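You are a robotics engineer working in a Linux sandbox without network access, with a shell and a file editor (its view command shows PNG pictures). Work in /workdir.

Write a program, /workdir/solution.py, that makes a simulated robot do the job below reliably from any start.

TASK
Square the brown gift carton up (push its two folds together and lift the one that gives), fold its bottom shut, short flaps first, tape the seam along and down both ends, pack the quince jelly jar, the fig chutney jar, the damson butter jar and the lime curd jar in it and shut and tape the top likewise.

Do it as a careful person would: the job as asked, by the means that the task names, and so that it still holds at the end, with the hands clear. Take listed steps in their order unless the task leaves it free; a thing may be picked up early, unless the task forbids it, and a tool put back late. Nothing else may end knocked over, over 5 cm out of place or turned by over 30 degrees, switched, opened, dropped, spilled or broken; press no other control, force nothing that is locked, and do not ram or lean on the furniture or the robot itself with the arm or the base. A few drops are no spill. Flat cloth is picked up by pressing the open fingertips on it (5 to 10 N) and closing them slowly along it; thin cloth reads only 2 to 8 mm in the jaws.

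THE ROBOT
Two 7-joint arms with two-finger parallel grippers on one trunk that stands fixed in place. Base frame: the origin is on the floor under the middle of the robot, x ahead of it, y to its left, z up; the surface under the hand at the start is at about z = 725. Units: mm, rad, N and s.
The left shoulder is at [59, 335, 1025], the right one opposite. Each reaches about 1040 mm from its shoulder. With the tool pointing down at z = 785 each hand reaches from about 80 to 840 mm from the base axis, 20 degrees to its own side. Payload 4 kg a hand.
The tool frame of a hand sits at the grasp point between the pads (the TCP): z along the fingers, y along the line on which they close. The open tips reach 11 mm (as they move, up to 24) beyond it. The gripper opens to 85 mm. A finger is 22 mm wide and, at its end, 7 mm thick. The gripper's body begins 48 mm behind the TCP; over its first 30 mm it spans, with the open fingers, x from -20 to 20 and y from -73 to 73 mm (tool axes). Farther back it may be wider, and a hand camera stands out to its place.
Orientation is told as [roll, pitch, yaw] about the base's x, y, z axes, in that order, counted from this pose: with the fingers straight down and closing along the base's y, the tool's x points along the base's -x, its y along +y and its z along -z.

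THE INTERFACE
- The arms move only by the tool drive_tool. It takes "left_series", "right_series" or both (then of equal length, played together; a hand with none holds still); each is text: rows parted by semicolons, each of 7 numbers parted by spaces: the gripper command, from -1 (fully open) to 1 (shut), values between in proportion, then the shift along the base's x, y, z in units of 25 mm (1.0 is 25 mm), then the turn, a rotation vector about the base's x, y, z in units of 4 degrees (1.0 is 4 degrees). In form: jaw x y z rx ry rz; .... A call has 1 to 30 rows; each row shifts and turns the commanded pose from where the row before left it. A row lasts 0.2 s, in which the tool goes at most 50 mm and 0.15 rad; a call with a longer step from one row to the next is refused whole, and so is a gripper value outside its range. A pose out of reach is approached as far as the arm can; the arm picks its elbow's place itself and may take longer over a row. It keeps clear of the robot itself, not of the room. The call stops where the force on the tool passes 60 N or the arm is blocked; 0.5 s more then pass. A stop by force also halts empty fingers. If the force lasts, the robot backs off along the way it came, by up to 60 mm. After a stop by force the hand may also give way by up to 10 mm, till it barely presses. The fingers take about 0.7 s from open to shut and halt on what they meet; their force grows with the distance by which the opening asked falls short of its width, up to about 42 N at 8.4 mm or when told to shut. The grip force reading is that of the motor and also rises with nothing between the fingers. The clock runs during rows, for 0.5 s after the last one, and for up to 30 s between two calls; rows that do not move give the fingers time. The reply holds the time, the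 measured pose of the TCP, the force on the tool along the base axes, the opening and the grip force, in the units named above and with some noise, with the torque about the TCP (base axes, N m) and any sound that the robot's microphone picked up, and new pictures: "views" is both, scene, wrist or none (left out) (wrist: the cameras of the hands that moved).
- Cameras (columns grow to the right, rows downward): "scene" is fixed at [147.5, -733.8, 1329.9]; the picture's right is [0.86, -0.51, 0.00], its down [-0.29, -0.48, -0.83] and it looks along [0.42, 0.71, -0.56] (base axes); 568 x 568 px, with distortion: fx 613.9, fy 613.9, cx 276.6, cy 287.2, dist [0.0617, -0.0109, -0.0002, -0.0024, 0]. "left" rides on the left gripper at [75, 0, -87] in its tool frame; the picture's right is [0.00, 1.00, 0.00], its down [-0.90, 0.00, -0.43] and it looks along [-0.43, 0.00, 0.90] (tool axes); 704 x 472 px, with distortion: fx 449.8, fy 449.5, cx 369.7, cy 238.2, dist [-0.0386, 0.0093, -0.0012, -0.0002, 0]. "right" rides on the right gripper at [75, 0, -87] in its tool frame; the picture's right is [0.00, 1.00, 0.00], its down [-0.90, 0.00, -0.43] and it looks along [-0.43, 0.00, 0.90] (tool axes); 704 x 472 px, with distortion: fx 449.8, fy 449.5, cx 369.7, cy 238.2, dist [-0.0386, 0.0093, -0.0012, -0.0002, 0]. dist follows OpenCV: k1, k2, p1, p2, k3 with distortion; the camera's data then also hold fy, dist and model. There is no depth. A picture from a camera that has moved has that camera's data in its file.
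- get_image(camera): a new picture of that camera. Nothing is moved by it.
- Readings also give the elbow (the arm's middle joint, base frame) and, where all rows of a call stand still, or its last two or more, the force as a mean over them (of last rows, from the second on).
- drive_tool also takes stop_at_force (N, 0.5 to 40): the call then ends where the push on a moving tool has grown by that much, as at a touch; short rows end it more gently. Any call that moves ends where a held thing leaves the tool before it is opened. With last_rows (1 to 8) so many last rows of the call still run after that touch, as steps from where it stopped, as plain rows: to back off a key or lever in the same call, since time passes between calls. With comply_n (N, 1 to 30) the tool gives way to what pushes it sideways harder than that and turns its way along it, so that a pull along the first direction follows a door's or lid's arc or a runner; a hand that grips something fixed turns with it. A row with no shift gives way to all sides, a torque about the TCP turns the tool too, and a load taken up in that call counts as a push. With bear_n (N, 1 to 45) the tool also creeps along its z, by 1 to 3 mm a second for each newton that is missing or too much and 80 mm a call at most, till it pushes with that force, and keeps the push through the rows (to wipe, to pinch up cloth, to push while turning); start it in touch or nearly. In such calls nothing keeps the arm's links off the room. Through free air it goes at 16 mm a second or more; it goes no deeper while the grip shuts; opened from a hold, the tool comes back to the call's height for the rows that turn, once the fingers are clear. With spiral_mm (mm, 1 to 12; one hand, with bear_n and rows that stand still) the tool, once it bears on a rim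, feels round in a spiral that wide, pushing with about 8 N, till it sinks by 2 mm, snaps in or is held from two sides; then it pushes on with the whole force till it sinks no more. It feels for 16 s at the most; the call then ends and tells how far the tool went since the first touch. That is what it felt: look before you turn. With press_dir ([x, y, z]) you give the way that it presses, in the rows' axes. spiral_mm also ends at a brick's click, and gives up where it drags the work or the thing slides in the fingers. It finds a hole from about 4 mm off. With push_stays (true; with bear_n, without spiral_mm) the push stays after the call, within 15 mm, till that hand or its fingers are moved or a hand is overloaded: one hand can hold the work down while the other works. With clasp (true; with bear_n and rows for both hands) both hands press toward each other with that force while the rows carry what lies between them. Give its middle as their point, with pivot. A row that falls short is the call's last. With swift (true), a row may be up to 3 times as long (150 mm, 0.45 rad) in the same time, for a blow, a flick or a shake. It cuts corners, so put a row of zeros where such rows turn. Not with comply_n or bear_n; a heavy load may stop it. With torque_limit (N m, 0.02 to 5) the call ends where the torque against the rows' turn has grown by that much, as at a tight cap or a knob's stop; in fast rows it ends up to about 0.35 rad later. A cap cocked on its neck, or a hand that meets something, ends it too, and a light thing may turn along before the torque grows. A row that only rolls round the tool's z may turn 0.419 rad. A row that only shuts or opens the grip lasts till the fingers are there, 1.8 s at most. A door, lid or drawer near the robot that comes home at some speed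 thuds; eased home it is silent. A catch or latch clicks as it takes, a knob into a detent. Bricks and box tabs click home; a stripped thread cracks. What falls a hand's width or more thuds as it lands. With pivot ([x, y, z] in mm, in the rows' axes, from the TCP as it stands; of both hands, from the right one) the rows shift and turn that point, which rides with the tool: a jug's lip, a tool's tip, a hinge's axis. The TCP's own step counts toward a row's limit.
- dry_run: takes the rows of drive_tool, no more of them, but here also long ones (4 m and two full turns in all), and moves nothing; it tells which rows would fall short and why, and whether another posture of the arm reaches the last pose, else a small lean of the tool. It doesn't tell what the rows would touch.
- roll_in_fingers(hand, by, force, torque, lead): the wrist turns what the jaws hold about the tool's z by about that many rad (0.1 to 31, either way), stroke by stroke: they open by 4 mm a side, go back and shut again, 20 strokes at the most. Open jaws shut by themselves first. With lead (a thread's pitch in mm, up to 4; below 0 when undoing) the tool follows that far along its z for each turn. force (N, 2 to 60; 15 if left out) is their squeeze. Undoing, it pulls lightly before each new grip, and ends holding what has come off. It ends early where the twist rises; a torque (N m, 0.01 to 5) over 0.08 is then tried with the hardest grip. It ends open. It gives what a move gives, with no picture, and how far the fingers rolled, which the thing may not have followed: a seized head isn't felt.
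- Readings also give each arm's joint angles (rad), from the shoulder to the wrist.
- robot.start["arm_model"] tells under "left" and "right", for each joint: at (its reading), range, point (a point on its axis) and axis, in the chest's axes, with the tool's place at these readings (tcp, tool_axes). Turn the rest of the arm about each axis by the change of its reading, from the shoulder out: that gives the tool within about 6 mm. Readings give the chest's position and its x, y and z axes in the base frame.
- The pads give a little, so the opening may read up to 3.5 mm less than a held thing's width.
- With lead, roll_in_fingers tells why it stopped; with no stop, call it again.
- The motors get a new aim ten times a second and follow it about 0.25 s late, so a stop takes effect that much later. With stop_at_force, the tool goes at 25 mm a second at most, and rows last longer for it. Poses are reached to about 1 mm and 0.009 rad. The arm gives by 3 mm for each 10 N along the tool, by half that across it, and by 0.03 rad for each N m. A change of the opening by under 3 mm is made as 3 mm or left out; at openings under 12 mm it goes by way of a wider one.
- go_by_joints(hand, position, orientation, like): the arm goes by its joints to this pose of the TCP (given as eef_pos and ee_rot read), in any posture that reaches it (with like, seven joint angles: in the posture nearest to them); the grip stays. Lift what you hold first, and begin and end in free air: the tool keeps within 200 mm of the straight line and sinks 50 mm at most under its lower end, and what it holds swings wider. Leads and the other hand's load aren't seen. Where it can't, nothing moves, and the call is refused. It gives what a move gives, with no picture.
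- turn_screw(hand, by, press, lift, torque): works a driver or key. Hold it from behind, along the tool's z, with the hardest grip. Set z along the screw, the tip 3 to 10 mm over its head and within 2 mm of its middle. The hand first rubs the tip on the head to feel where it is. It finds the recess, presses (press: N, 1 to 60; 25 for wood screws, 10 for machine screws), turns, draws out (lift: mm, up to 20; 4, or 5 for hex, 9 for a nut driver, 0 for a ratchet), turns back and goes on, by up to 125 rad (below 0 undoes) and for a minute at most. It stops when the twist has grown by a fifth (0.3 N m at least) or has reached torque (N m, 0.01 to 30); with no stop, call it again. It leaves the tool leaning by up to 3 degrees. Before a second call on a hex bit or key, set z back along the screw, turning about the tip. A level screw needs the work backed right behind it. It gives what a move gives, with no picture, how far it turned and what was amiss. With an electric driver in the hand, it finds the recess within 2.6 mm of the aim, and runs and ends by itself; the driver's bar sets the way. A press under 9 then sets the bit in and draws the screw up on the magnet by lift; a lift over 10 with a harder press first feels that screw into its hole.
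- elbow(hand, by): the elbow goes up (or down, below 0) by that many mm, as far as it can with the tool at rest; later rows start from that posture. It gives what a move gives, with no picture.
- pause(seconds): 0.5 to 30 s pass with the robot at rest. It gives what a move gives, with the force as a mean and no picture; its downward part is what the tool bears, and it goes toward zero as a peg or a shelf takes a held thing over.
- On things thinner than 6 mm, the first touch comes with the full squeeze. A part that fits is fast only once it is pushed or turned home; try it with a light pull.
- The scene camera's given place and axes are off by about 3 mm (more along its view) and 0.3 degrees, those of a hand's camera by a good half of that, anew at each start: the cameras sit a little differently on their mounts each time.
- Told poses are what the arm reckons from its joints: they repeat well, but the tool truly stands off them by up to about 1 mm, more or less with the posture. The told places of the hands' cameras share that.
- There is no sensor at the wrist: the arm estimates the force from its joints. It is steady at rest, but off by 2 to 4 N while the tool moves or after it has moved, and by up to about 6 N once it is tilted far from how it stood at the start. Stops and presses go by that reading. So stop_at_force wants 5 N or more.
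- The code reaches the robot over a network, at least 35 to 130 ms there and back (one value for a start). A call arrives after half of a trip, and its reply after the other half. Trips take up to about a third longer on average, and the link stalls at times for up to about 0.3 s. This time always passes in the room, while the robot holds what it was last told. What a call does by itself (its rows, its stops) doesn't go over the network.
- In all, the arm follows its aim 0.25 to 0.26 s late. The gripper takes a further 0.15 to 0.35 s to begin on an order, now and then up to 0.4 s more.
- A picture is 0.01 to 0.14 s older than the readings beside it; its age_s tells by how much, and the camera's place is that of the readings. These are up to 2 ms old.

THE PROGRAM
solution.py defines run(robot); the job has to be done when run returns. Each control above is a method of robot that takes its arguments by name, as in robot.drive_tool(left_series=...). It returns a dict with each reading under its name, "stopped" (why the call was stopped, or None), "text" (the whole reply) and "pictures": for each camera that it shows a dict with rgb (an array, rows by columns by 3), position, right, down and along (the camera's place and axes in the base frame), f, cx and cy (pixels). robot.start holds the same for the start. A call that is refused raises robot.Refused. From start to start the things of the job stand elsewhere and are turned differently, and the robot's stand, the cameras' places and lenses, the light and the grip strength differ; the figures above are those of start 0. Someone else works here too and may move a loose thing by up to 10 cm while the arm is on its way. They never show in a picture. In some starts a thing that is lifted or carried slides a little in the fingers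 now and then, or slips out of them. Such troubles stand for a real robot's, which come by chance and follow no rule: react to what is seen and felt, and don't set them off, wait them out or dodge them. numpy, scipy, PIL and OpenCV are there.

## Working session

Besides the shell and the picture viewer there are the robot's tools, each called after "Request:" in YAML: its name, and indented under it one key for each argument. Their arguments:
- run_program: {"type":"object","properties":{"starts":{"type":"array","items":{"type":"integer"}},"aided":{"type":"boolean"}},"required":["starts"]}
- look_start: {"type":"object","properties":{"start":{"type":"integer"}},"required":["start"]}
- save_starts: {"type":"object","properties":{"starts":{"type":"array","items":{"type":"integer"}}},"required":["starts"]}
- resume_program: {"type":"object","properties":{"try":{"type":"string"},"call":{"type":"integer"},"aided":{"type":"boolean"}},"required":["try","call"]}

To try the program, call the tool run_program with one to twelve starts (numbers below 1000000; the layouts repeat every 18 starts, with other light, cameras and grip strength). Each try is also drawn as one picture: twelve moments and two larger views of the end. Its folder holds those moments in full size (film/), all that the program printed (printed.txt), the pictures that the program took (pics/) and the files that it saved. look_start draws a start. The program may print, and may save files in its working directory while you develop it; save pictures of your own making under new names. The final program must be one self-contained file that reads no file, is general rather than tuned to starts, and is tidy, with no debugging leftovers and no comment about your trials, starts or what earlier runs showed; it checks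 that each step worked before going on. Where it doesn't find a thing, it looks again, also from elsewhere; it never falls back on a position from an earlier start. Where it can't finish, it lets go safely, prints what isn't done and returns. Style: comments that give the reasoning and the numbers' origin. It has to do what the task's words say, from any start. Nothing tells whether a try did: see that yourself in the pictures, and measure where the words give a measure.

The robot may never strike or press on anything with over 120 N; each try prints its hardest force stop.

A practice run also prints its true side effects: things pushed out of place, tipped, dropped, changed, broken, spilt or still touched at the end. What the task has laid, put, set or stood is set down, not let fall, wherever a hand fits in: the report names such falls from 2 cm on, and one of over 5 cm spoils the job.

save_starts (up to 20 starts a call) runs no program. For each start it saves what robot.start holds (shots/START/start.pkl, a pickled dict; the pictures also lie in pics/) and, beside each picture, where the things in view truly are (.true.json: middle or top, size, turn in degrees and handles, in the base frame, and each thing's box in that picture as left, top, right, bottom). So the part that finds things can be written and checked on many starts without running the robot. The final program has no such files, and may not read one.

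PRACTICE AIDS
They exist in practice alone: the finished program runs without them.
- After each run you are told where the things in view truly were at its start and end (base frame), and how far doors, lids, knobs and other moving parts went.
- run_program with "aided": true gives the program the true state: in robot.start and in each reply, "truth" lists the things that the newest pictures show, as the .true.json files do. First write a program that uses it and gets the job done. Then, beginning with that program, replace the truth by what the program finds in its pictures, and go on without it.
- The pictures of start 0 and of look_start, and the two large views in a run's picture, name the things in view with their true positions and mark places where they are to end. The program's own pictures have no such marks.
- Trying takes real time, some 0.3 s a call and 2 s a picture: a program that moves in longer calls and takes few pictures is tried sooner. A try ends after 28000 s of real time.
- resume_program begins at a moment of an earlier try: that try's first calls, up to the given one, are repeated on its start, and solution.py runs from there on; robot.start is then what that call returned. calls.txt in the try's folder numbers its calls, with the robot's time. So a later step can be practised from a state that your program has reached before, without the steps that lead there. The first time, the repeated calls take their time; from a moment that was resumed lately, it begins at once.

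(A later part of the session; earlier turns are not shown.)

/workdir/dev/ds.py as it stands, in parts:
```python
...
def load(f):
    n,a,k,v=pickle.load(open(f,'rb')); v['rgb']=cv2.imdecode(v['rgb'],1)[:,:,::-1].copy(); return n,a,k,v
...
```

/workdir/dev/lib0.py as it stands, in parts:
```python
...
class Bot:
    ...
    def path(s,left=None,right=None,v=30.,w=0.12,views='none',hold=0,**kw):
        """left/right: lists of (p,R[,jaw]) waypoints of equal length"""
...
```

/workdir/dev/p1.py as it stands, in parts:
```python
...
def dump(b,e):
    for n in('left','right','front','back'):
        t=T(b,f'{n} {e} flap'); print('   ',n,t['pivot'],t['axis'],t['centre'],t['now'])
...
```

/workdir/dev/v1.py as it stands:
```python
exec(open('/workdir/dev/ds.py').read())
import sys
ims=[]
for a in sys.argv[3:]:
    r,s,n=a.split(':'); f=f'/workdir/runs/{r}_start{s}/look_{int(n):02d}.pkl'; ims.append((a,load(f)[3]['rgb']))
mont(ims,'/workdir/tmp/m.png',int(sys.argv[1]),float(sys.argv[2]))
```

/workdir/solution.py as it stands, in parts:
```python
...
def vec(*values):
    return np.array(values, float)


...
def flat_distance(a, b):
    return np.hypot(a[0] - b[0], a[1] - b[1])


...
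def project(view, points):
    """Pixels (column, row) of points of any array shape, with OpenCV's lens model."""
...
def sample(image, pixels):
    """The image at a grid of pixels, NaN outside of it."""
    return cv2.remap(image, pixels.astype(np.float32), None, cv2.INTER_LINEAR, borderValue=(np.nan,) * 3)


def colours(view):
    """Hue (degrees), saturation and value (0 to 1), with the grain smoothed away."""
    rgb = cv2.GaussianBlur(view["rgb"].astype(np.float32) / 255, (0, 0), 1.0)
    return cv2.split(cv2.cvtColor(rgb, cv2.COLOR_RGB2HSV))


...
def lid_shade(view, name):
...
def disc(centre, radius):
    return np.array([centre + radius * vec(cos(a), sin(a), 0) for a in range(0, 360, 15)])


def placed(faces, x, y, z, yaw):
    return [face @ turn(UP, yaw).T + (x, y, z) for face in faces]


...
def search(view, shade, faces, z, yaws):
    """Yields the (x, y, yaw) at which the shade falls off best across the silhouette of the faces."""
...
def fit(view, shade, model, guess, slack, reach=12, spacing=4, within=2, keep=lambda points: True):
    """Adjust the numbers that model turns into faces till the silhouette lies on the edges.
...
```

Request:
run_program:
  starts: [2,123,31,121,78,3,27,34]
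  aided: true

```text
start 2: the program ran to its end; ended at 1241 s after 560 calls; force stops 0; side effects: none; picture: runs/066_start2/film.png
truly, at the start (base frame, mm): brown gift carton middle [513.0, -157.0, 727.0], turned 177.0 degrees; quince jelly jar middle [432.0, 168.0, 760.0], turned 179.0 degrees; brown gift carton inside top [515.0, -115.0, 798.0], turned 177.0 degrees; fig chutney jar middle [347.0, 153.0, 760.0], turned -172.0 degrees; damson butter jar middle [448.0, 80.0, 760.0], turned -163.0 degrees; lime curd jar middle [364.0, 64.0, 760.0], turned -154.0 degrees; brown gift carton left top flap middle [535.0, -238.0, 733.0], turned to 0.0 degrees (shut 90.0, open 0.0); brown gift carton left wall middle [538.0, -158.0, 733.0], turned to 2.0 degrees (shut 90.0, open 0.0); brown gift carton front top flap middle [509.0, -241.0, 727.0], turned to 0.0 degrees (shut 90.0, open 0.0); yellow jar tray middle [398.0, 116.0, 731.0], turned -169.0 degrees; brown gift carton back top flap middle [369.0, -234.0, 736.0], turned to 0.0 degrees (shut 90.0, open 0.0); brown gift carton back wall middle [373.0, -150.0, 736.0], turned to 178.0 degrees (shut 90.0, open 0.0); brown gift carton left bottom flap middle [542.0, -78.0, 733.0], turned to 0.0 degrees (shut 90.0, open 0.0); brown gift carton front bottom flap middle [517.0, -73.0, 727.0], turned to 0.0 degrees (shut 90.0, open 0.0); brown gift carton back bottom flap middle [377.0, -66.0, 736.0], turned to 0.0 degrees (shut 90.0, open 0.0); parcel leaflet middle [830.0, -250.0, 858.0], turned -90.0 degrees
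truly, at the end (base frame, mm): brown gift carton middle [485.0, -273.0, 775.0], turned 180.0 degrees; lime curd jar middle [437.0, -201.0, 763.0], turned -154.0 degrees; brown gift carton front top flap middle [485.0, -237.0, 823.0], turned to 90.3 degrees (shut 90.0, open 0.0); red tape gun middle [480.0, -553.0, 754.0], turned 0.0 degrees; brown gift carton left top flap middle [543.0, -203.0, 819.0], turned to 89.9 degrees (shut 90.0, open 0.0); brown gift carton right top flap middle [421.0, -199.0, 819.0], turned to 90.0 degrees (shut 90.0, open 0.0); yellow jar tray middle [398.0, 116.0, 731.0], turned -169.0 degrees; brown gift carton back top flap middle [479.0, -165.0, 823.0], turned to 90.3 degrees (shut 90.0, open 0.0); brown gift carton right wall middle [385.0, -201.0, 775.0], turned to 87.3 degrees (shut 90.0, open 0.0); brown gift carton left wall middle [579.0, -201.0, 775.0], turned to 87.3 degrees (shut 90.0, open 0.0); brown gift carton back wall middle [479.0, -129.0, 775.0], turned to 92.7 degrees (shut 90.0, open 0.0); brown gift carton back bottom flap middle [479.0, -165.0, 727.0], turned to 90.0 degrees (shut 90.0, open 0.0)
truly, parts that move: brown gift carton left top flap turns from 90 (shut) to 0 (open) degrees: 0 at the start, 0 to 99.8 on the way, 89.9 at the end; brown gift carton left wall turns from 90 (shut) to 0 (open) degrees: 2 at the start, 2 to 135 on the way, 87.3 at the end; brown gift carton front top flap turns from 90 (shut) to 0 (open) degrees: 0 at the start, -66.1 to 90.6 on the way, 90.3 at the end; brown gift carton back top flap turns from 90 (shut) to 0 (open) degrees: 0 at the start, -65.6 to 90.3 on the way, 90.3 at the end; brown gift carton back wall turns from 90 (shut) to 0 (open) degrees: 178 at the start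, 45 to 178 on the way, 92.7 at the end; brown gift carton left bottom flap turns from 90 (shut) to 0 (open) degrees: 0 at the start, 0 to 100.4 on the way, 89.7 at the end; brown gift carton front bottom flap turns from 90 (shut) to 0 (open) degrees: 0 at the start, -1.5 to 90.6 on the way, 90 at the end; brown gift carton back bottom flap turns from 90 (shut) to 0 (open) degrees: 0 at the start, -3.4 to 90.3 on the way, 90 at the end
The carton is packed, shut and taped.

start 123: the program ran to its end; ended at 1309 s after 588 calls; force stops 0; side effects: none; picture: runs/066_start123/film.png
truly, at the start (base frame, mm): brown gift carton middle [444.0, -229.0, 727.0], turned -91.0 degrees; quince jelly jar middle [600.0, -14.0, 760.0], turned 96.0 degrees; brown gift carton inside top [402.0, -228.0, 798.0], turned -91.0 degrees; fig chutney jar middle [574.0, 68.0, 760.0], turned 105.0 degrees; damson butter jar middle [514.0, -41.0, 760.0], turned 114.0 degrees; lime curd jar middle [488.0, 40.0, 760.0], turned 123.0 degrees; yellow jar tray middle [544.0, 13.0, 731.0], turned 108.0 degrees; brown gift carton back wall middle [441.0, -369.0, 736.0], turned to 178.0 degrees (shut 90.0, open 0.0); brown gift carton back bottom flap middle [357.0, -367.0, 736.0], turned to 0.0 degrees (shut 90.0, open 0.0); teal shorts middle [610.0, 363.0, 761.0], its own corners (two of the hem, then the upper outer ends) [[571.0, 315.0, 730.0], [681.0, 335.0, 730.0], [698.0, 312.0, 754.0], [568.0, 272.0, 734.0]], the middle of its top edge [696.0, 355.0, 774.0], 20% lying open; brown gift carton back top flap middle [524.0, -371.0, 736.0], turned to 0.0 degrees (shut 90.0, open 0.0); brown gift carton left wall middle [444.0, -204.0, 733.0], turned to 2.0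 degrees (shut 90.0, open 0.0); brown gift carton front bottom flap middle [360.0, -227.0, 727.0], turned to 0.0 degrees (shut 90.0, open 0.0); brown gift carton left bottom flap middle [365.0, -202.0, 733.0], turned to 0.0 degrees (shut 90.0, open 0.0); shallow washing tub middle [620.0, 365.0, 743.0], turned 0.0 degrees; brown gift carton front top flap middle [528.0, -231.0, 727.0], turned to 0.0 degrees (shut 90.0, open 0.0)
truly, at the end (base frame, mm): brown gift carton middle [470.0, -291.0, 775.0], turned 180.0 degrees; lime curd jar middle [421.0, -220.0, 763.0], turned 123.0 degrees; brown gift carton front top flap middle [471.0, -255.0, 823.0], turned to 90.2 degrees (shut 90.0, open 0.0); brown gift carton left top flap middle [529.0, -220.0, 819.0], turned to 90.0 degrees (shut 90.0, open 0.0); brown gift carton right top flap middle [406.0, -217.0, 819.0], turned to 90.0 degrees (shut 90.0, open 0.0); red tape gun middle [414.0, -550.0, 754.0], turned -3.0 degrees; brown gift carton back top flap middle [464.0, -183.0, 823.0], turned to 90.3 degrees (shut 90.0, open 0.0); brown gift carton left wall middle [564.0, -219.0, 775.0], turned to 87.3 degrees (shut 90.0, open 0.0); brown gift carton right wall middle [371.0, -219.0, 775.0], turned to 87.3 degrees (shut 90.0, open 0.0); yellow jar tray middle [544.0, 13.0, 731.0], turned 108.0 degrees; brown gift carton back wall middle [464.0, -147.0, 775.0], turned to 92.7 degrees (shut 90.0, open 0.0); brown gift carton back bottom flap middle [464.0, -183.0, 727.0], turned to 90.0 degrees (shut 90.0, open 0.0); shallow washing tub middle [620.0, 365.0, 743.0], turned 0.0 degrees; parcel leaflet middle [792.0, -257.0, 858.0], turned -88.0 degrees
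truly, parts that move: brown gift carton back wall turns from 90 (shut) to 0 (open) degrees: 178 at the start, 45 to 178 on the way, 92.7 at the end; brown gift carton back bottom flap turns from 90 (shut) to 0 (open) degrees: 0 at the start, -2.7 to 90.3 on the way, 90 at the end; brown gift carton back top flap turns from 90 (shut) to 0 (open) degrees: 0 at the start, -64.1 to 90.3 on the way, 90.3 at the end; brown gift carton left wall turns from 90 (shut) to 0 (open) degrees: 2 at the start, 2 to 135 on the way, 87.3 at the end; brown gift carton front bottom flap turns from 90 (shut) to 0 (open) degrees: 0 at the start, -1.5 to 90.6 on the way, 90 at the end; brown gift carton left bottom flap turns from 90 (shut) to 0 (open) degrees: 0 at the start, 0 to 98.8 on the way, 89.7 at the end; brown gift carton front top flap turns from 90 (shut) to 0 (open) degrees: 0 at the start, -66.2 to 90.5 on the way, 90.2 at the end; brown gift carton left top flap turns from 90 (shut) to 0 (open) degrees: 0 at the start, 0 to 99.4 on the way, 90 at the end
shut and tape the bottom: what was carried left the hand
The carton is packed, shut and taped.

start 31: the program ran to its end; ended at 870 s after 396 calls; force stops 0; side effects: none; picture: runs/066_start31/film.png
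truly, at the start (base frame, mm): brown gift carton middle [535.0, -37.0, 727.0], turned -84.0 degrees; quince jelly jar middle [429.0, 274.0, 760.0], turned -110.0 degrees; brown gift carton inside top [493.0, -41.0, 798.0], turned -84.0 degrees; fig chutney jar middle [417.0, 189.0, 760.0], turned -101.0 degrees; damson butter jar middle [518.0, 261.0, 760.0], turned -92.0 degrees; lime curd jar middle [506.0, 176.0, 760.0], turned -83.0 degrees; brown gift carton left bottom flap middle [453.0, -20.0, 733.0], turned to 0.0 degrees (shut 90.0, open 0.0); brown gift carton front bottom flap middle [452.0, -45.0, 727.0], turned to 0.0 degrees (shut 90.0, open 0.0); brown gift carton left wall middle [533.0, -12.0, 733.0], turned to 2.0 degrees (shut 90.0, open 0.0); yellow jar tray middle [468.0, 225.0, 731.0], turned -98.0 degrees; brown gift carton back bottom flap middle [466.0, -185.0, 736.0], turned to 0.0 degrees (shut 90.0, open 0.0); teal shorts middle [660.0, 513.0, 761.0], its own corners (two of the hem, then the upper outer ends) [[621.0, 465.0, 730.0], [731.0, 485.0, 730.0], [748.0, 462.0, 754.0], [618.0, 422.0, 734.0]], the middle of its top edge [746.0, 505.0, 774.0], 20% lying open; brown gift carton back wall middle [549.0, -176.0, 736.0], turned to 178.0 degrees (shut 90.0, open 0.0); brown gift carton left top flap middle [612.0, -4.0, 733.0], turned to 0.0 degrees (shut 90.0, open 0.0); brown gift carton front top flap middle [618.0, -29.0, 727.0], turned to 0.0 degrees (shut 90.0, open 0.0); shallow washing tub middle [670.0, 515.0, 743.0], turned 0.0 degrees
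truly, at the end (base frame, mm): brown gift carton middle [501.0, -233.0, 775.0], turned -180.0 degrees; quince jelly jar middle [429.0, 274.0, 760.0], turned -110.0 degrees; brown gift carton inside top [501.0, -161.0, 733.0], turned -180.0 degrees; fig chutney jar middle [417.0, 189.0, 760.0], turned -101.0 degrees; damson butter jar middle [518.0, 261.0, 760.0], turned -92.0 degrees; lime curd jar middle [506.0, 176.0, 760.0], turned -83.0 degrees; brown gift carton back top flap middle [494.0, -69.0, 852.0], turned to -35.5 degrees (shut 90.0, open 0.0); brown gift carton front top flap middle [501.0, -254.0, 852.0], turned to -36.2 degrees (shut 90.0, open 0.0); brown gift carton left top flap middle [594.0, -161.0, 855.0], turned to 0.0 degrees (shut 90.0, open 0.0); brown gift carton back wall middle [494.0, -89.0, 775.0], turned to 92.7 degrees (shut 90.0, open 0.0); brown gift carton right top flap middle [401.0, -161.0, 855.0], turned to 0.0 degrees (shut 90.0, open 0.0); red tape gun middle [462.0, -356.0, 754.0], turned 0.0 degrees; yellow jar tray middle [468.0, 225.0, 731.0], turned -98.0 degrees; brown gift carton left wall middle [594.0, -161.0, 775.0], turned to 87.3 degrees (shut 90.0, open 0.0); brown gift carton back bottom flap middle [494.0, -125.0, 727.0], turned to 90.2 degrees (shut 90.0, open 0.0); brown gift carton right wall middle [401.0, -161.0, 775.0], turned to 87.3 degrees (shut 90.0, open 0.0)
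truly, parts that move: brown gift carton left bottom flap turns from 90 (shut) to 0 (open) degrees: 0 at the start, 0 to 99.2 on the way, 89.9 at the end; brown gift carton front bottom flap turns from 90 (shut) to 0 (open) degrees: 0 at the start, -1.5 to 90.6 on the way, 90.2 at the end; brown gift carton left wall turns from 90 (shut) to 0 (open) degrees: 2 at the start, 2 to 135 on the way, 87.3 at the end; brown gift carton back bottom flap turns from 90 (shut) to 0 (open) degrees: 0 at the start, -3.8 to 90.3 on the way, 90.2 at the end; brown gift carton back wall turns from 90 (shut) to 0 (open) degrees: 178 at the start, 45 to 178 on the way, 92.7 at the end; brown gift carton left top flap turns from 90 (shut) to 0 (open) degrees: 0 at the start, 0 to 0 on the way, 0 at the end; brown gift carton front top flap turns from 90 (shut) to 0 (open) degrees: 0 at the start, -66 to 1.5 on the way, -36.2 at the end; brown gift carton right wall turns from 90 (shut) to 0 (open) degrees: 2 at the start, 2 to 135 on the way, 87.3 at the end
pack the quince jelly jar: the quince jelly jar is not to be seen
pack the quince jelly jar: the quince jelly jar is not to be seen
pack the quince jelly jar: the quince jelly jar is not to be seen
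pack the quince jelly jar: the quince jelly jar is not to be seen
pack the quince jelly jar: the quince jelly jar is not to be seen
pack the quince jelly jar: the quince jelly jar is not to be seen
Not done: pack the quince jelly jar; pack the fig chutney jar; pack the damson butter jar; pack the lime curd jar; shut and tape the top

start 121: the program ran to its end; ended at 1197 s after 536 calls; force stops 0; side effects: none; picture: runs/066_start121/film.png
truly, at the start (base frame, mm): brown gift carton middle [535.0, -37.0, 727.0], turned -84.0 degrees; quince jelly jar middle [429.0, 274.0, 760.0], turned -110.0 degrees; brown gift carton inside top [493.0, -41.0, 798.0], turned -84.0 degrees; fig chutney jar middle [417.0, 189.0, 760.0], turned -101.0 degrees; damson butter jar middle [518.0, 261.0, 760.0], turned -92.0 degrees; lime curd jar middle [506.0, 176.0, 760.0], turned -83.0 degrees; brown gift carton left bottom flap middle [453.0, -20.0, 733.0], turned to 0.0 degrees (shut 90.0, open 0.0); brown gift carton front bottom flap middle [452.0, -45.0, 727.0], turned to 0.0 degrees (shut 90.0, open 0.0); brown gift carton left wall middle [533.0, -12.0, 733.0], turned to 2.0 degrees (shut 90.0, open 0.0); brown gift carton back bottom flap middle [466.0, -185.0, 736.0], turned to 0.0 degrees (shut 90.0, open 0.0); brown gift carton back wall middle [549.0, -176.0, 736.0], turned to 178.0 degrees (shut 90.0, open 0.0); brown gift carton right bottom flap middle [472.0, -209.0, 729.0], turned to -0.0 degrees (shut 90.0, open 0.0); brown gift carton left top flap middle [612.0, -4.0, 733.0], turned to 0.0 degrees (shut 90.0, open 0.0); brown gift carton right wall middle [552.0, -201.0, 729.0], turned to 2.0 degrees (shut 90.0, open 0.0);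 brown gift carton front top flap middle [618.0, -29.0, 727.0], turned to 0.0 degrees (shut 90.0, open 0.0); brown gift carton back top flap middle [633.0, -168.0, 736.0], turned to 0.0 degrees (shut 90.0, open 0.0)
truly, at the end (base frame, mm): brown gift carton middle [502.0, -235.0, 775.0], turned 180.0 degrees; lime curd jar middle [454.0, -165.0, 763.0], turned -84.0 degrees; red tape gun middle [469.0, -352.0, 754.0], turned 2.0 degrees; brown gift carton front top flap middle [502.0, -199.0, 823.0], turned to 90.3 degrees (shut 90.0, open 0.0); yellow jar tray middle [468.0, 225.0, 731.0], turned -98.0 degrees; brown gift carton right top flap middle [438.0, -161.0, 819.0], turned to 90.0 degrees (shut 90.0, open 0.0); brown gift carton back top flap middle [496.0, -127.0, 823.0], turned to 90.3 degrees (shut 90.0, open 0.0); brown gift carton left top flap middle [560.0, -165.0, 819.0], turned to 90.0 degrees (shut 90.0, open 0.0); brown gift carton right wall middle [402.0, -162.0, 775.0], turned to 87.3 degrees (shut 90.0, open 0.0); brown gift carton left wall middle [596.0, -163.0, 775.0], turned to 87.3 degrees (shut 90.0, open 0.0)
truly, parts that move: brown gift carton left bottom flap turns from 90 (shut) to 0 (open) degrees: 0 at the start, 0 to 98 on the way, 89.7 at the end; brown gift carton front bottom flap turns from 90 (shut) to 0 (open) degrees: 0 at the start, -1.5 to 90.6 on the way, 90 at the end; brown gift carton left wall turns from 90 (shut) to 0 (open) degrees: 2 at the start, 2 to 135 on the way, 87.3 at the end; brown gift carton back bottom flap turns from 90 (shut) to 0 (open) degrees: 0 at the start, -3.3 to 90.3 on the way, 90 at the end; brown gift carton back wall turns from 90 (shut) to 0 (open) degrees: 178 at the start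, 45 to 178 on the way, 92.7 at the end; brown gift carton right bottom flap turns from 90 (shut) to 0 (open) degrees: -0 at the start, -7.1 to 100.3 on the way, 89.7 at the end; brown gift carton left top flap turns from 90 (shut) to 0 (open) degrees: 0 at the start, 0 to 98.8 on the way, 90 at the end; brown gift carton right wall turns from 90 (shut) to 0 (open) degrees: 2 at the start, 2 to 135 on the way, 87.3 at the end
The carton is packed, shut and taped.

start 78: the program ran to its end; ended at 1157 s after 533 calls; force stops 0; side effects: none; picture: runs/066_start78/film.png
truly, at the start (base frame, mm): brown gift carton middle [517.0, -225.0, 727.0], turned -102.0 degrees; quince jelly jar middle [370.0, 78.0, 760.0], turned -7.0 degrees; brown gift carton inside top [476.0, -216.0, 798.0], turned -102.0 degrees; fig chutney jar middle [455.0, 86.0, 760.0], turned 2.0 degrees; damson butter jar middle [362.0, 168.0, 760.0], turned 11.0 degrees; lime curd jar middle [448.0, 175.0, 760.0], turned 20.0 degrees; brown gift carton left wall middle [522.0, -201.0, 733.0], turned to 2.0 degrees (shut 90.0, open 0.0); brown gift carton left bottom flap middle [444.0, -184.0, 733.0], turned to 0.0 degrees (shut 90.0, open 0.0); yellow jar tray middle [409.0, 127.0, 731.0], turned 5.0 degrees; brown gift carton left top flap middle [600.0, -218.0, 733.0], turned to 0.0 degrees (shut 90.0, open 0.0); brown gift carton front bottom flap middle [435.0, -207.0, 727.0], turned to 0.0 degrees (shut 90.0, open 0.0); brown gift carton front top flap middle [599.0, -243.0, 727.0], turned to 0.0 degrees (shut 90.0, open 0.0); teal shorts middle [661.0, 363.0, 761.0], its own corners (two of the hem, then the upper outer ends) [[621.0, 315.0, 730.0], [731.0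, 335.0, 730.0], [748.0, 312.0, 754.0], [618.0, 271.0, 734.0]], the middle of its top edge [746.0, 355.0, 774.0], 20% lying open; brown gift carton back wall middle [487.0, -362.0, 736.0], turned to 178.0 degrees (shut 90.0, open 0.0); brown gift carton back bottom flap middle [405.0, -344.0, 736.0], turned to 0.0 degrees (shut 90.0, open 0.0); brown gift carton back top flap middle [569.0, -380.0, 736.0], turned to 0.0 degrees (shut 90.0, open 0.0)
truly, at the end (base frame, mm): brown gift carton middle [482.0, -273.0, 775.0], turned 180.0 degrees; lime curd jar middle [436.0, -202.0, 763.0], turned 20.0 degrees; brown gift carton front top flap middle [483.0, -238.0, 823.0], turned to 90.3 degrees (shut 90.0, open 0.0); brown gift carton left top flap middle [541.0, -203.0, 819.0], turned to 89.9 degrees (shut 90.0, open 0.0); brown gift carton right top flap middle [418.0, -200.0, 819.0], turned to 90.0 degrees (shut 90.0, open 0.0); yellow jar tray middle [409.0, 127.0, 731.0], turned 5.0 degrees; red tape gun middle [473.0, -591.0, 754.0], turned 5.0 degrees; brown gift carton back top flap middle [477.0, -165.0, 823.0], turned to 90.3 degrees (shut 90.0, open 0.0); brown gift carton left wall middle [576.0, -202.0, 775.0], turned to 87.3 degrees (shut 90.0, open 0.0); brown gift carton right wall middle [383.0, -201.0, 775.0], turned to 87.3 degrees (shut 90.0, open 0.0); brown gift carton back wall middle [477.0, -130.0, 775.0], turned to 92.7 degrees (shut 90.0, open 0.0); teal shorts middle [661.0, 363.0, 761.0], its own corners (two of the hem, then the upper outer ends) [[621.0, 315.0, 730.0], [731.0, 335.0, 730.0], [748.0, 312.0, 754.0], [618.0, 271.0, 734.0]], the middle of its top edge [746.0, 355.0, 774.0], 20% lying open
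truly, parts that move: brown gift carton left wall turns from 90 (shut) to 0 (open) degrees: 2 at the start, 2 to 135 on the way, 87.3 at the end; brown gift carton left bottom flap turns from 90 (shut) to 0 (open) degrees: 0 at the start, 0 to 99.4 on the way, 89.7 at the end; brown gift carton left top flap turns from 90 (shut) to 0 (open) degrees: 0 at the start, 0 to 98.1 on the way, 89.9 at the end; brown gift carton front bottom flap turns from 90 (shut) to 0 (open) degrees: 0 at the start, -1.5 to 90.6 on the way, 90 at the end; brown gift carton front top flap turns from 90 (shut) to 0 (open) degrees: 0 at the start, -65.6 to 90.5 on the way, 90.3 at the end; brown gift carton back wall turns from 90 (shut) to 0 (open) degrees: 178 at the start, 45 to 178 on the way, 92.7 at the end; brown gift carton back bottom flap turns from 90 (shut) to 0 (open) degrees: 0 at the start, -3.8 to 90.3 on the way, 90 at the end; brown gift carton back top flap turns from 90 (shut) to 0 (open) degrees: 0 at the start, -64.4 to 90.3 on the way, 90.3 at the end
The carton is packed, shut and taped.

start 3: the program ran to its end; ended at 1318 s after 602 calls; force stops 0; side effects: none; picture: runs/066_start3/film.png
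truly, at the start (base frame, mm): brown gift carton middle [415.0, -131.0, 727.0], turned -118.0 degrees; quince jelly jar middle [538.0, 220.0, 760.0], turned -174.0 degrees; brown gift carton inside top [377.0, -111.0, 798.0], turned -118.0 degrees; fig chutney jar middle [457.0, 193.0, 760.0], turned -165.0 degrees; damson butter jar middle [566.0, 134.0, 760.0], turned -156.0 degrees; lime curd jar middle [485.0, 107.0, 760.0], turned -147.0 degrees; brown gift carton left top flap middle [497.0, -146.0, 733.0], turned to 0.0 degrees (shut 90.0, open 0.0); brown gift carton front top flap middle [489.0, -170.0, 727.0], turned to 0.0 degrees (shut 90.0, open 0.0); brown gift carton left wall middle [426.0, -109.0, 733.0], turned to 2.0 degrees (shut 90.0, open 0.0); brown gift carton back top flap middle [424.0, -294.0, 736.0], turned to 0.0 degrees (shut 90.0, open 0.0); brown gift carton back wall middle [349.0, -255.0, 736.0], turned to 178.0 degrees (shut 90.0, open 0.0); yellow jar tray middle [512.0, 163.0, 731.0], turned -162.0 degrees; brown gift carton left bottom flap middle [356.0, -71.0, 733.0], turned to 0.0 degrees (shut 90.0, open 0.0); brown gift carton front bottom flap middle [340.0, -92.0, 727.0], turned to 0.0 degrees (shut 90.0, open 0.0); parcel leaflet middle [771.0, -58.0, 858.0], turned -89.0 degrees; red tape gun middle [429.0, -421.0, 754.0], turned -14.0 degrees
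truly, at the end (base frame, mm): brown gift carton middle [478.0, -273.0, 775.0], turned 179.0 degrees; lime curd jar middle [429.0, -202.0, 763.0], turned -147.0 degrees; brown gift carton front top flap middle [478.0, -237.0, 823.0], turned to 90.3 degrees (shut 90.0, open 0.0); red tape gun middle [431.0, -432.0, 754.0], turned -19.0 degrees; brown gift carton left top flap middle [537.0, -203.0, 819.0], turned to 90.0 degrees (shut 90.0, open 0.0); brown gift carton right top flap middle [414.0, -198.0, 819.0], turned to 90.0 degrees (shut 90.0, open 0.0); yellow jar tray middle [512.0, 164.0, 731.0], turned -162.0 degrees; brown gift carton back top flap middle [473.0, -165.0, 823.0], turned to 90.3 degrees (shut 90.0, open 0.0); brown gift carton left wall middle [572.0, -202.0, 775.0], turned to 87.3 degrees (shut 90.0, open 0.0); brown gift carton right wall middle [379.0, -200.0, 775.0], turned to 87.3 degrees (shut 90.0, open 0.0); brown gift carton back wall middle [473.0, -129.0, 775.0], turned to 92.7 degrees (shut 90.0, open 0.0); brown gift carton back bottom flap middle [473.0, -165.0, 727.0], turned to 90.0 degrees (shut 90.0, open 0.0)
truly, parts that move: brown gift carton left top flap turns from 90 (shut) to 0 (open) degrees: 0 at the start, 0 to 97 on the way, 90 at the end; brown gift carton front top flap turns from 90 (shut) to 0 (open) degrees: 0 at the start, -66.8 to 90.5 on the way, 90.3 at the end; brown gift carton left wall turns from 90 (shut) to 0 (open) degrees: 2 at the start, 2 to 135 on the way, 87.3 at the end; brown gift carton back top flap turns from 90 (shut) to 0 (open) degrees: 0 at the start, -64.6 to 90.3 on the way, 90.3 at the end; brown gift carton back wall turns from 90 (shut) to 0 (open) degrees: 178 at the start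, 45 to 178 on the way, 92.7 at the end; brown gift carton left bottom flap turns from 90 (shut) to 0 (open) degrees: 0 at the start, 0 to 99.5 on the way, 89.7 at the end; brown gift carton front bottom flap turns from 90 (shut) to 0 (open) degrees: 0 at the start, -1.5 to 90.6 on the way, 90 at the end; brown gift carton right top flap turns from 90 (shut) to 0 (open) degrees: -0 at the start, -0 to 97.2 on the way, 90 at the end
shut and tape the top: the gun is not in the hand as it should be
The carton is packed, shut and taped.

start 27: the program ran to its end; ended at 1227 s after 548 calls; force stops 0; side effects: none; picture: runs/066_start27/film.png
truly, at the start (base frame, mm): brown gift carton middle [506.0, -110.0, 727.0], turned -73.0 degrees; quince jelly jar middle [556.0, 177.0, 760.0], turned -100.0 degrees; brown gift carton inside top [466.0, -122.0, 798.0], turned -73.0 degrees; fig chutney jar middle [559.0, 91.0, 760.0], turned -91.0 degrees; damson butter jar middle [646.0, 179.0, 760.0], turned -82.0 degrees; lime curd jar middle [649.0, 93.0, 760.0], turned -73.0 degrees; brown gift carton left bottom flap middle [422.0, -109.0, 733.0], turned to 0.0 degrees (shut 90.0, open 0.0); brown gift carton front bottom flap middle [426.0, -134.0, 727.0], turned to 0.0 degrees (shut 90.0, open 0.0); brown gift carton left wall middle [499.0, -86.0, 733.0], turned to 2.0 degrees (shut 90.0, open 0.0); yellow jar tray middle [602.0, 135.0, 731.0], turned -88.0 degrees; brown gift carton back bottom flap middle [466.0, -268.0, 736.0], turned to 0.0 degrees (shut 90.0, open 0.0); brown gift carton back wall middle [546.0, -244.0, 736.0], turned to 178.0 degrees (shut 90.0, open 0.0); brown gift carton left top flap middle [575.0, -63.0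, 733.0], turned to 0.0 degrees (shut 90.0, open 0.0); brown gift carton right bottom flap middle [477.0, -291.0, 729.0], turned to -0.0 degrees (shut 90.0, open 0.0); brown gift carton front top flap middle [586.0, -86.0, 727.0], turned to 0.0 degrees (shut 90.0, open 0.0); brown gift carton right wall middle [553.0, -268.0, 729.0], turned to 2.0 degrees (shut 90.0, open 0.0)
truly, at the end (base frame, mm): brown gift carton middle [482.0, -274.0, 775.0], turned -180.0 degrees; lime curd jar middle [433.0, -203.0, 763.0], turned -74.0 degrees; brown gift carton front top flap middle [482.0, -238.0, 823.0], turned to 90.3 degrees (shut 90.0, open 0.0); red tape gun middle [504.0, -461.0, 754.0], turned 9.0 degrees; brown gift carton left top flap middle [540.0, -203.0, 819.0], turned to 90.0 degrees (shut 90.0, open 0.0); brown gift carton right top flap middle [418.0, -200.0, 819.0], turned to 90.0 degrees (shut 90.0, open 0.0); brown gift carton back top flap middle [476.0, -166.0, 823.0], turned to 90.3 degrees (shut 90.0, open 0.0); yellow jar tray middle [603.0, 135.0, 731.0], turned -88.0 degrees; brown gift carton left wall middle [576.0, -202.0, 775.0], turned to 87.3 degrees (shut 90.0, open 0.0); brown gift carton right wall middle [382.0, -202.0, 775.0], turned to 87.3 degrees (shut 90.0, open 0.0); brown gift carton back wall middle [476.0, -130.0, 775.0], turned to 92.7 degrees (shut 90.0, open 0.0); brown gift carton back bottom flap middle [476.0, -166.0, 727.0], turned to 90.0 degrees (shut 90.0, open 0.0)
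truly, parts that move: brown gift carton left bottom flap turns from 90 (shut) to 0 (open) degrees: 0 at the start, 0 to 99.3 on the way, 89.7 at the end; brown gift carton front bottom flap turns from 90 (shut) to 0 (open) degrees: 0 at the start, -1.5 to 90.6 on the way, 90 at the end; brown gift carton left wall turns from 90 (shut) to 0 (open) degrees: 2 at the start, 2 to 135 on the way, 87.3 at the end; brown gift carton back bottom flap turns from 90 (shut) to 0 (open) degrees: 0 at the start, -3.7 to 90.3 on the way, 90 at the end; brown gift carton back wall turns from 90 (shut) to 0 (open) degrees: 178 at the start, 45 to 178 on the way, 92.7 at the end; brown gift carton left top flap turns from 90 (shut) to 0 (open) degrees: 0 at the start, 0 to 100.5 on the way, 90 at the end; brown gift carton right bottom flap turns from 90 (shut) to 0 (open) degrees: -0 at the start, -8.5 to 99 on the way, 89.7 at the end; brown gift carton front top flap turns from 90 (shut) to 0 (open) degrees: 0 at the start, -66 to 90.5 on the way, 90.3 at the end
The carton is packed, shut and taped.

start 34: the program ran to its end; ended at 1145 s after 531 calls; force stops 0; side effects: none; picture: runs/066_start34/film.png
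truly, at the start (base frame, mm): brown gift carton middle [530.0, -128.0, 727.0], turned -87.0 degrees; quince jelly jar middle [549.0, 172.0, 760.0], turned -97.0 degrees; brown gift carton inside top [487.0, -130.0, 798.0], turned -87.0 degrees; fig chutney jar middle [556.0, 86.0, 760.0], turned -88.0 degrees; damson butter jar middle [638.0, 180.0, 760.0], turned -79.0 degrees; lime curd jar middle [646.0, 94.0, 760.0], turned -70.0 degrees; brown gift carton back bottom flap middle [452.0, -271.0, 736.0], turned to 0.0 degrees (shut 90.0, open 0.0); brown gift carton back wall middle [536.0, -268.0, 736.0], turned to 178.0 degrees (shut 90.0, open 0.0); brown gift carton back top flap middle [620.0, -264.0, 736.0], turned to 0.0 degrees (shut 90.0, open 0.0); brown gift carton front bottom flap middle [446.0, -131.0, 727.0], turned to 0.0 degrees (shut 90.0, open 0.0); brown gift carton left bottom flap middle [449.0, -106.0, 733.0], turned to 0.0 degrees (shut 90.0, open 0.0); brown gift carton left wall middle [528.0, -103.0, 733.0], turned to 2.0 degrees (shut 90.0, open 0.0); brown gift carton front top flap middle [613.0, -124.0, 727.0], turned to 0.0 degrees (shut 90.0, open 0.0); brown gift carton left top flap middle [608.0, -99.0, 733.0], turned to 0.0 degrees (shut 90.0, open 0.0); red tape gun middle [468.0, -471.0, 754.0], turned 5.0 degrees; yellow jar tray middle [597.0, 133.0, 731.0], turned -85.0 degrees
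truly, at the end (base frame, mm): brown gift carton middle [483.0, -272.0, 775.0], turned 180.0 degrees; lime curd jar middle [434.0, -200.0, 763.0], turned -75.0 degrees; brown gift carton front top flap middle [483.0, -236.0, 823.0], turned to 90.3 degrees (shut 90.0, open 0.0); red tape gun middle [481.0, -471.0, 754.0], turned 5.0 degrees; brown gift carton left top flap middle [541.0, -202.0, 819.0], turned to 90.0 degrees (shut 90.0, open 0.0); brown gift carton right top flap middle [419.0, -198.0, 819.0], turned to 90.0 degrees (shut 90.0, open 0.0); brown gift carton back top flap middle [477.0, -164.0, 823.0], turned to 90.3 degrees (shut 90.0, open 0.0); yellow jar tray middle [597.0, 133.0, 731.0], turned -85.0 degrees; brown gift carton left wall middle [577.0, -200.0, 775.0], turned to 87.3 degrees (shut 90.0, open 0.0); brown gift carton right wall middle [383.0, -199.0, 775.0], turned to 87.3 degrees (shut 90.0, open 0.0); brown gift carton back wall middle [477.0, -128.0, 775.0], turned to 92.7 degrees (shut 90.0, open 0.0); brown gift carton back bottom flap middle [477.0, -164.0, 727.0], turned to 90.0 degrees (shut 90.0, open 0.0)
truly, parts that move: brown gift carton back bottom flap turns from 90 (shut) to 0 (open) degrees: 0 at the start, -3.8 to 90.3 on the way, 90 at the end; brown gift carton back wall turns from 90 (shut) to 0 (open) degrees: 178 at the start, 45 to 178 on the way, 92.7 at the end; brown gift carton back top flap turns from 90 (shut) to 0 (open) degrees: 0 at the start, -65 to 90.3 on the way, 90.3 at the end; brown gift carton front bottom flap turns from 90 (shut) to 0 (open) degrees: 0 at the start, -1.5 to 90.6 on the way, 90 at the end; brown gift carton left bottom flap turns from 90 (shut) to 0 (open) degrees: 0 at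 the start, 0 to 99.8 on the way, 89.7 at the end; brown gift carton left wall turns from 90 (shut) to 0 (open) degrees: 2 at the start, 2 to 135 on the way, 87.3 at the end; brown gift carton front top flap turns from 90 (shut) to 0 (open) degrees: 0 at the start, -66.2 to 90.5 on the way, 90.3 at the end; brown gift carton left top flap turns from 90 (shut) to 0 (open) degrees: 0 at the start, 0 to 99 on the way, 90 at the end
The carton is packed, shut and taped.
```

```bash
cd /workdir && grep -E '^#|^==' runs/066_start31/log.txt | tail -70 | cut -c1-170 | head -40; grep -E 'find_tray|find_jar' runs/066_start31/log.txt | head -8; echo; grep -B12 -A6 'find_slide None' runs/066_start3/log.txt | cut -c1-170 | sed -E 's/L\*?\([^R]*R/R/' | head -40
```

```text
#43 find_jar quince jelly None 0.9 0.39 0.53 0.52 true [429.0, 274.0, 791.0] 0.0 
#44 find_jar quince jelly None 0.28 0.54 0.3 0.23 true [429.0, 274.0, 791.0] 0.0 
#45 find_jar quince jelly None 0.96 0.68 0.49 0.33 true [429.0, 274.0, 791.0] 0.0 
#46 find_jar quince jelly None 0.35 0.36 0.36 0.29 true [429.0, 274.0, 791.0] 0.0 
#47 find_jar quince jelly [427.5, 275.7, 791.0] -0.5  0.94 ERR [-1.5, 1.7, 0.0] -0.5
#48 find_jar quince jelly None 0.88 0.42 0.12 0.2 true [429.0, 274.0, 791.0] 0.0 
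#49 find_jar quince jelly [427.2, 276.3, 791.0] -0.3  1.0 ERR [-1.8, 2.3, 0.0] -0.3
#50 find_jar quince jelly None 0.9 0.44 0.27 0.0 true [429.0, 274.0, 791.0] 0.0 
#51 find_jar quince jelly None 0.41 0.32 0.43 0.51 true [429.0, 274.0, 791.0] 0.0 
== ('let_go', None) 306
== ('pack', 'quince jelly') 308
#52 find_box top [496.9, -162.7, 823.0] -0.0  ([0.35, 0.3, 0.96, 0.59], [-2, 0, -38, 0, -38]) ERR [-0.6, -1.7, 0.0] -0.0
#52 find_jar quince jelly None 0.45 0.28 0.35 0.25 true [429.0, 274.0, 791.0] 0.0 
#53 find_jar quince jelly None 0.88 0.42 0.1 0.21 true [429.0, 274.0, 791.0] 0.0 
#54 find_jar quince jelly None 0.79 0.54 0.35 0.5 true [429.0, 274.0, 791.0] 0.0 
#55 find_jar quince jelly None 0.36 0.2 0.53 0.31 true [429.0, 274.0, 791.0] 0.0 
#56 find_jar quince jelly [428.2, 276.6, 791.0] 0.2  0.94 ERR [-0.8, 2.6, 0.0] 0.2
#57 find_jar quince jelly None 0.85 0.45 0.09 0.26 true [429.0, 274.0, 791.0] 0.0 
#58 find_jar quince jelly None 0.3 0.35 0.3 0.54 true [429.0, 274.0, 791.0] 0.0 
#59 find_jar quince jelly [428.1, 276.4, 791.0] 0.3  0.95 ERR [-0.9, 2.4, 0.0] 0.3
#60 find_jar quince jelly None 0.88 0.47 0.14 0.29 true [429.0, 274.0, 791.0] 0.0 
#61 find_jar quince jelly [426.9, 276.4, 791.0] -0.3  0.98 ERR [-2.1, 2.4, 0.0] -0.3
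#62 find_jar quince jelly None 0.88 0.4 0.1 0.22 true [429.0, 274.0, 791.0] 0.0 
#63 find_jar quince jelly None 0.5 0.34 0.44 0.36 true [429.0, 274.0, 791.0] 0.0 
== ('let_go', None) 328
== ('pack', 'quince jelly') 330
#64 find_box top [497.0, -162.9, 823.0] 0.0  ([0.38, 0.27, 0.97, 0.97], [-2, 0, -38, 0, -39]) ERR [-0.5, -1.9, 0.0] 0.0
#64 find_jar quince jelly None 0.62 0.32 0.33 0.29 true [429.0, 274.0, 791.0] 0.0 
#65 find_jar quince jelly None 0.88 0.32 0.0 0.17 true [429.0, 274.0, 791.0] 0.0 
#66 find_jar quince jelly None 0.68 0.39 0.5 0.46 true [429.0, 274.0, 791.0] 0.0 
#67 find_jar quince jelly None 0.22 0.61 0.33 0.36 true [429.0, 274.0, 791.0] 0.0 
#68 find_jar quince jelly [427.9, 275.8, 791.0] 0.5  0.94 ERR [-1.1, 1.8, 0.0] 0.5
#69 find_jar quince jelly None 0.79 0.42 0.12 0.14 true [429.0, 274.0, 791.0] 0.0 
#70 find_jar quince jelly None 0.31 0.56 0.61 0.27 true [429.0, 274.0, 791.0] 0.0 
#71 find_jar quince jelly [428.0, 276.4, 791.0] 0.1  0.94 ERR [-1.0, 2.4, 0.0] 0.1
#72 find_jar quince jelly None 0.9 0.4 0.0 0.25 true [429.0, 274.0, 791.0] 0.0 
#73 find_jar quince jelly [427.1, 276.5, 791.0] -0.1  0.98 ERR [-1.9, 2.5, 0.0] -0.1
#74 find_jar quince jelly None 0.89 0.45 0.0 0.26 true [429.0, 274.0, 791.0] 0.0 
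#75 find_jar quince jelly None 0.43 0.32 0.36 0.33 true [429.0, 274.0, 791.0] 0.0 
== ('let_go', None) 350
#1 find_jar quince jelly [429.1, 273.3, 791.0] 0.3  0.87 ERR [0.1, -0.7, 0.0] 0.3
#1 find_jar fig chutney [416.9, 187.1, 791.0] -0.5  0.96 ERR [-0.1, -1.9, 0.0] -0.5
#1 find_jar damson butter [518.4, 259.4, 791.0] 0.0  1.0 ERR [0.4, -1.6, 0.0] 0.0
#1 find_jar lime curd [506.0, 174.6, 791.0] 0.3  1.0 ERR [-0.0, -1.4, 0.0] 0.3
#1 find_tray [467.9, 222.6, 737.0] 81.8  1.0 0.87 0.96 1.0 1.0 
#2 find_jar quince jelly [429.1, 272.4, 791.0] -0.3  1.0 ERR [0.1, -1.6, 0.0] -0.3
#2 find_jar fig chutney [416.6, 186.4, 791.0] -0.9  1.0 ERR [-0.4, -2.6, 0.0] -0.9
#2 find_jar damson butter [518.4, 258.7, 791.0] 0.1  1.0 ERR [0.4, -2.3, 0.0] 0.1

[441] 980 look_at_gun:1208 R*(414,-433,1047) F-0,1,-0 w85.2 Ty0.06
#43 find_gun [437.9, -433.2, 754.0] -18.4  0.94 
[442] 983 take_gun:1282 R*(414,-433,876) F-0,1,1 w85.2 Ty0.14
#44 find_gun [437.4, -433.1, 754.0] -18.2  0.94 ERR [-0.6, -1.1, 0.0] -0.2
[443] 987 grip_gun:1216 R*(385,-435,814) F2,1,1 w50.1 Ty0.02
[444] 990 grip_gun:1217 R*(385,-434,754) F0,2,-0 w50.1 Ty-0.08
[445] 992 grip_gun:1217 R*(384,-435,754) F0,3,1 w21.9 Ty-0.12
[446] 993 take_gun:1285 R*(385,-435,754) F0,2,1 w21.9 Ty-0.19
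#45 find_slide [-1.08 -3.11  2.1 ] 1.0 
[447] 999 take_gun:1287 R*(437,-443,1001) F2,2,-2 w24.3 Ty0.0
[448] 1002 take_gun:1287 R*(500,-420,1050) F3,3,-4 w23.7 Ty-0.08
[449] 1003 check_hold:1291 R*(500,-420,1050) F3,3,-4 w23.7 Ty-0.08
#46 find_slide None 0.0 
[450] 1004 check_hold:1291 R*(500,-420,1050) F3,3,-4 w23.7 Ty-0.07
#47 find_slide None 0.0 
== ('let_go', None) 450
[451] 1006 put_gun_back:1307 R*(415,-451,984) F3,3,-2 w23.1 Ty-0.08
[452] 1008 put_gun_back:1310 R*(415,-452,914) F1,1,-5 w22.5 Ty0.4
[453] 1009 put_gun_back:1311 R*(415,-452,909) F2,2,-4 w22.5 Ty0.29
[454] 1010 put_gun_back:1311 R*(415,-452,904) F2,2,-2 w22.5 Ty-0.14
[455] 1011 put_gun_back:1311 R*(415,-452,899) F2,2,-2 w21.9 Ty-0.1
```

```bash
cd /workdir && cat dev/ds.py; cat dev/tj.py; python dev/v1.py 2 0.9 066:31:43 066:31:45 066:31:47 066:31:48
```

```text
import pickle,glob,cv2,numpy as np,sys,os
def load(f):
    n,a,k,v=pickle.load(open(f,'rb')); v['rgb']=cv2.imdecode(v['rgb'],1)[:,:,::-1].copy(); return n,a,k,v
def looks(name,pat='runs/*/look_*.pkl'):
    for f in sorted(glob.glob(pat)):
        n,a,k,v=pickle.load(open(f,'rb'))
        if n==name: v['rgb']=cv2.imdecode(v['rgb'],1)[:,:,::-1].copy(); yield f[5:-4].replace('_start','s').replace('/look',''),a,k,v
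def mont(ims,out,cols,sc=1.0):
    L=[]
    for t,im in ims:
        im=cv2.resize(np.ascontiguousarray(im[:,:,::-1]),None,fx=sc,fy=sc,interpolation=cv2.INTER_AREA if sc<1 else cv2.INTER_CUBIC); cv2.putText(im,t,(4,14),0,0.45,(0,0,0),3); cv2.putText(im,t,(4,14),0,0.45,(0,255,255),1); L.append(im)
    H=max(i.shape[0] for i in L); W=max(i.shape[1] for i in L); M=np.zeros(((len(L)+cols-1)//cols*H,cols*W,3),np.uint8)
    for k,i in enumerate(L): M[k//cols*H:k//cols*H+i.shape[0],k%cols*W:k%cols*W+i.shape[1]]=i
    cv2.imwrite(out,M)
import sys; sys.path.insert(0,'dev'); sys.path.insert(0,'.')
from ds import *
import solution as S
bad=0;n_=0;err=[]
for f in sorted(glob.glob(sys.argv[1])):
    n,a,k,v=load(f)
    if not(n in('find_jar','find_tray') or n=='find_box' and a[0]=='top' and 'held' not in k): continue
    for name in S.JARS:
        S.LAST.clear(); j=S.find_jar(v,name); t=v['truth'].get(name+' jar'); n_+=1
        if t:
            p=S.project(v,S.vec(*t['centre'][:2],791)); vis=40<p[0]<664 and 40<p[1]<380 and np.hypot(*(np.array(t['centre'][:2])-(v['position'][:2]+np.array(v['along'][:2])*(791-v['position'][2])/v['along'][2])))<110
        if j and (not t or S.flat_distance(j.origin,t['centre'])>6): print('FALSE',f,name,j.origin.round(),t and t['centre'],S.LAST)
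        elif j: err.append(j.origin[:2]-t['centre'][:2])
        elif t and vis and t['tilt']<5: print('MISS',f,n,name,p.round(),S.LAST)
print(n_,len(err),np.std(err,0))
```

View /workdir/tmp/m.png

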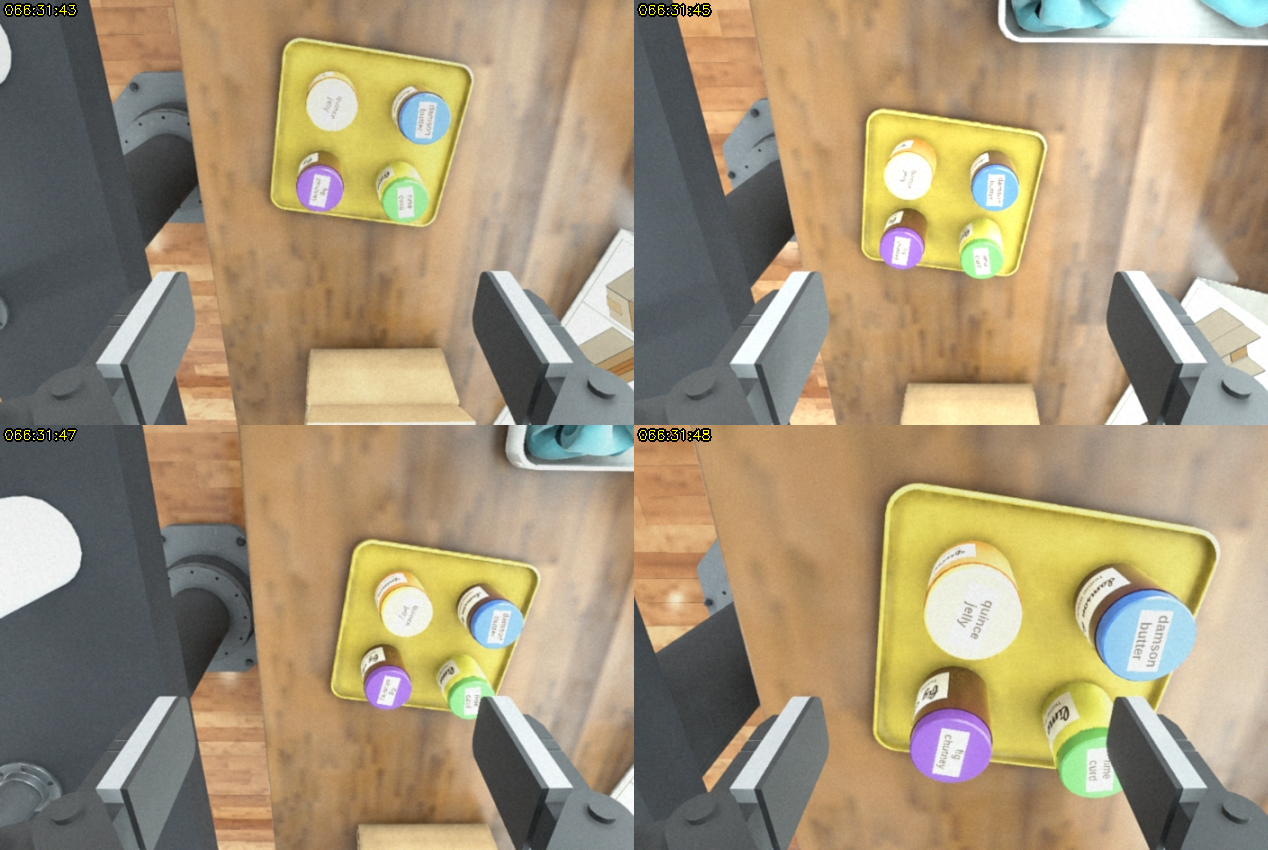

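```bash
cd /workdir && nproc && ls runs | wc -l && ls runs/*/look_*.pkl | wc -l && cat > dev/tq.py <<'E'
import sys; sys.path.insert(0,'dev'); sys.path.insert(0,'.')
from ds import *
import solution as S
from multiprocessing import Pool
cv2.setNumThreads(1)
def one(f):
    n,a,k,v=load(f); out=[]
    if not v.get('truth'): return out
    if not(n in('find_jar','find_tray') or n=='find_box' and a[0]=='top' and 'held' not in k): return out
    hue,sat,val=S.colours(v)
    for name in S.JARS:
        t=v['truth'].get(name+' jar'); shade=S.lid_shade(v,name)
        faces=[S.disc(S.vec(0,0,z),25) for z in (-1,-9)]
        for g in S.search(v,shade,faces,791,[0]):
            (x,y,yaw),share=S.fit(v,shade,lambda x,y,yaw:S.placed(faces,x,y,791,yaw),g,(20,20,10),reach=8)
            if share<0.4: continue
            o=S.vec(x,y,791); ring,label=S.project(v,np.array([S.disc(o,21),S.disc(o,7)]))[:,None]
            h,s,w=(S.sample(i,ring)[0] for i in (hue,sat,val))
            out.append(dict(f=f,name=name,o=o,share=share,h=h,s=s,v=w,ls=S.sample(sat,label)[0],lv=S.sample(val,label)[0],true=bool(t and S.flat_distance(o,t['centre'])<8),tilt=t and t.get('tilt'),n=n))
    return out
if __name__=='__main__':
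    fs=[f for p in sys.argv[1:] for f in sorted(glob.glob(p))]
    R=sum(Pool().map(one,fs,8),[]); pickle.dump(R,open('tmp/tq.pkl','wb')); print(len(fs),len(R))
E
time python dev/tq.py 'runs/05[0-9]*/look_*.pkl' 'runs/06[0-9]*/look_*.pkl'
```

```text
2
130
2905
2776 2582
real	1m32.745s
user	2m50.753s
sys	0m6.979s
```

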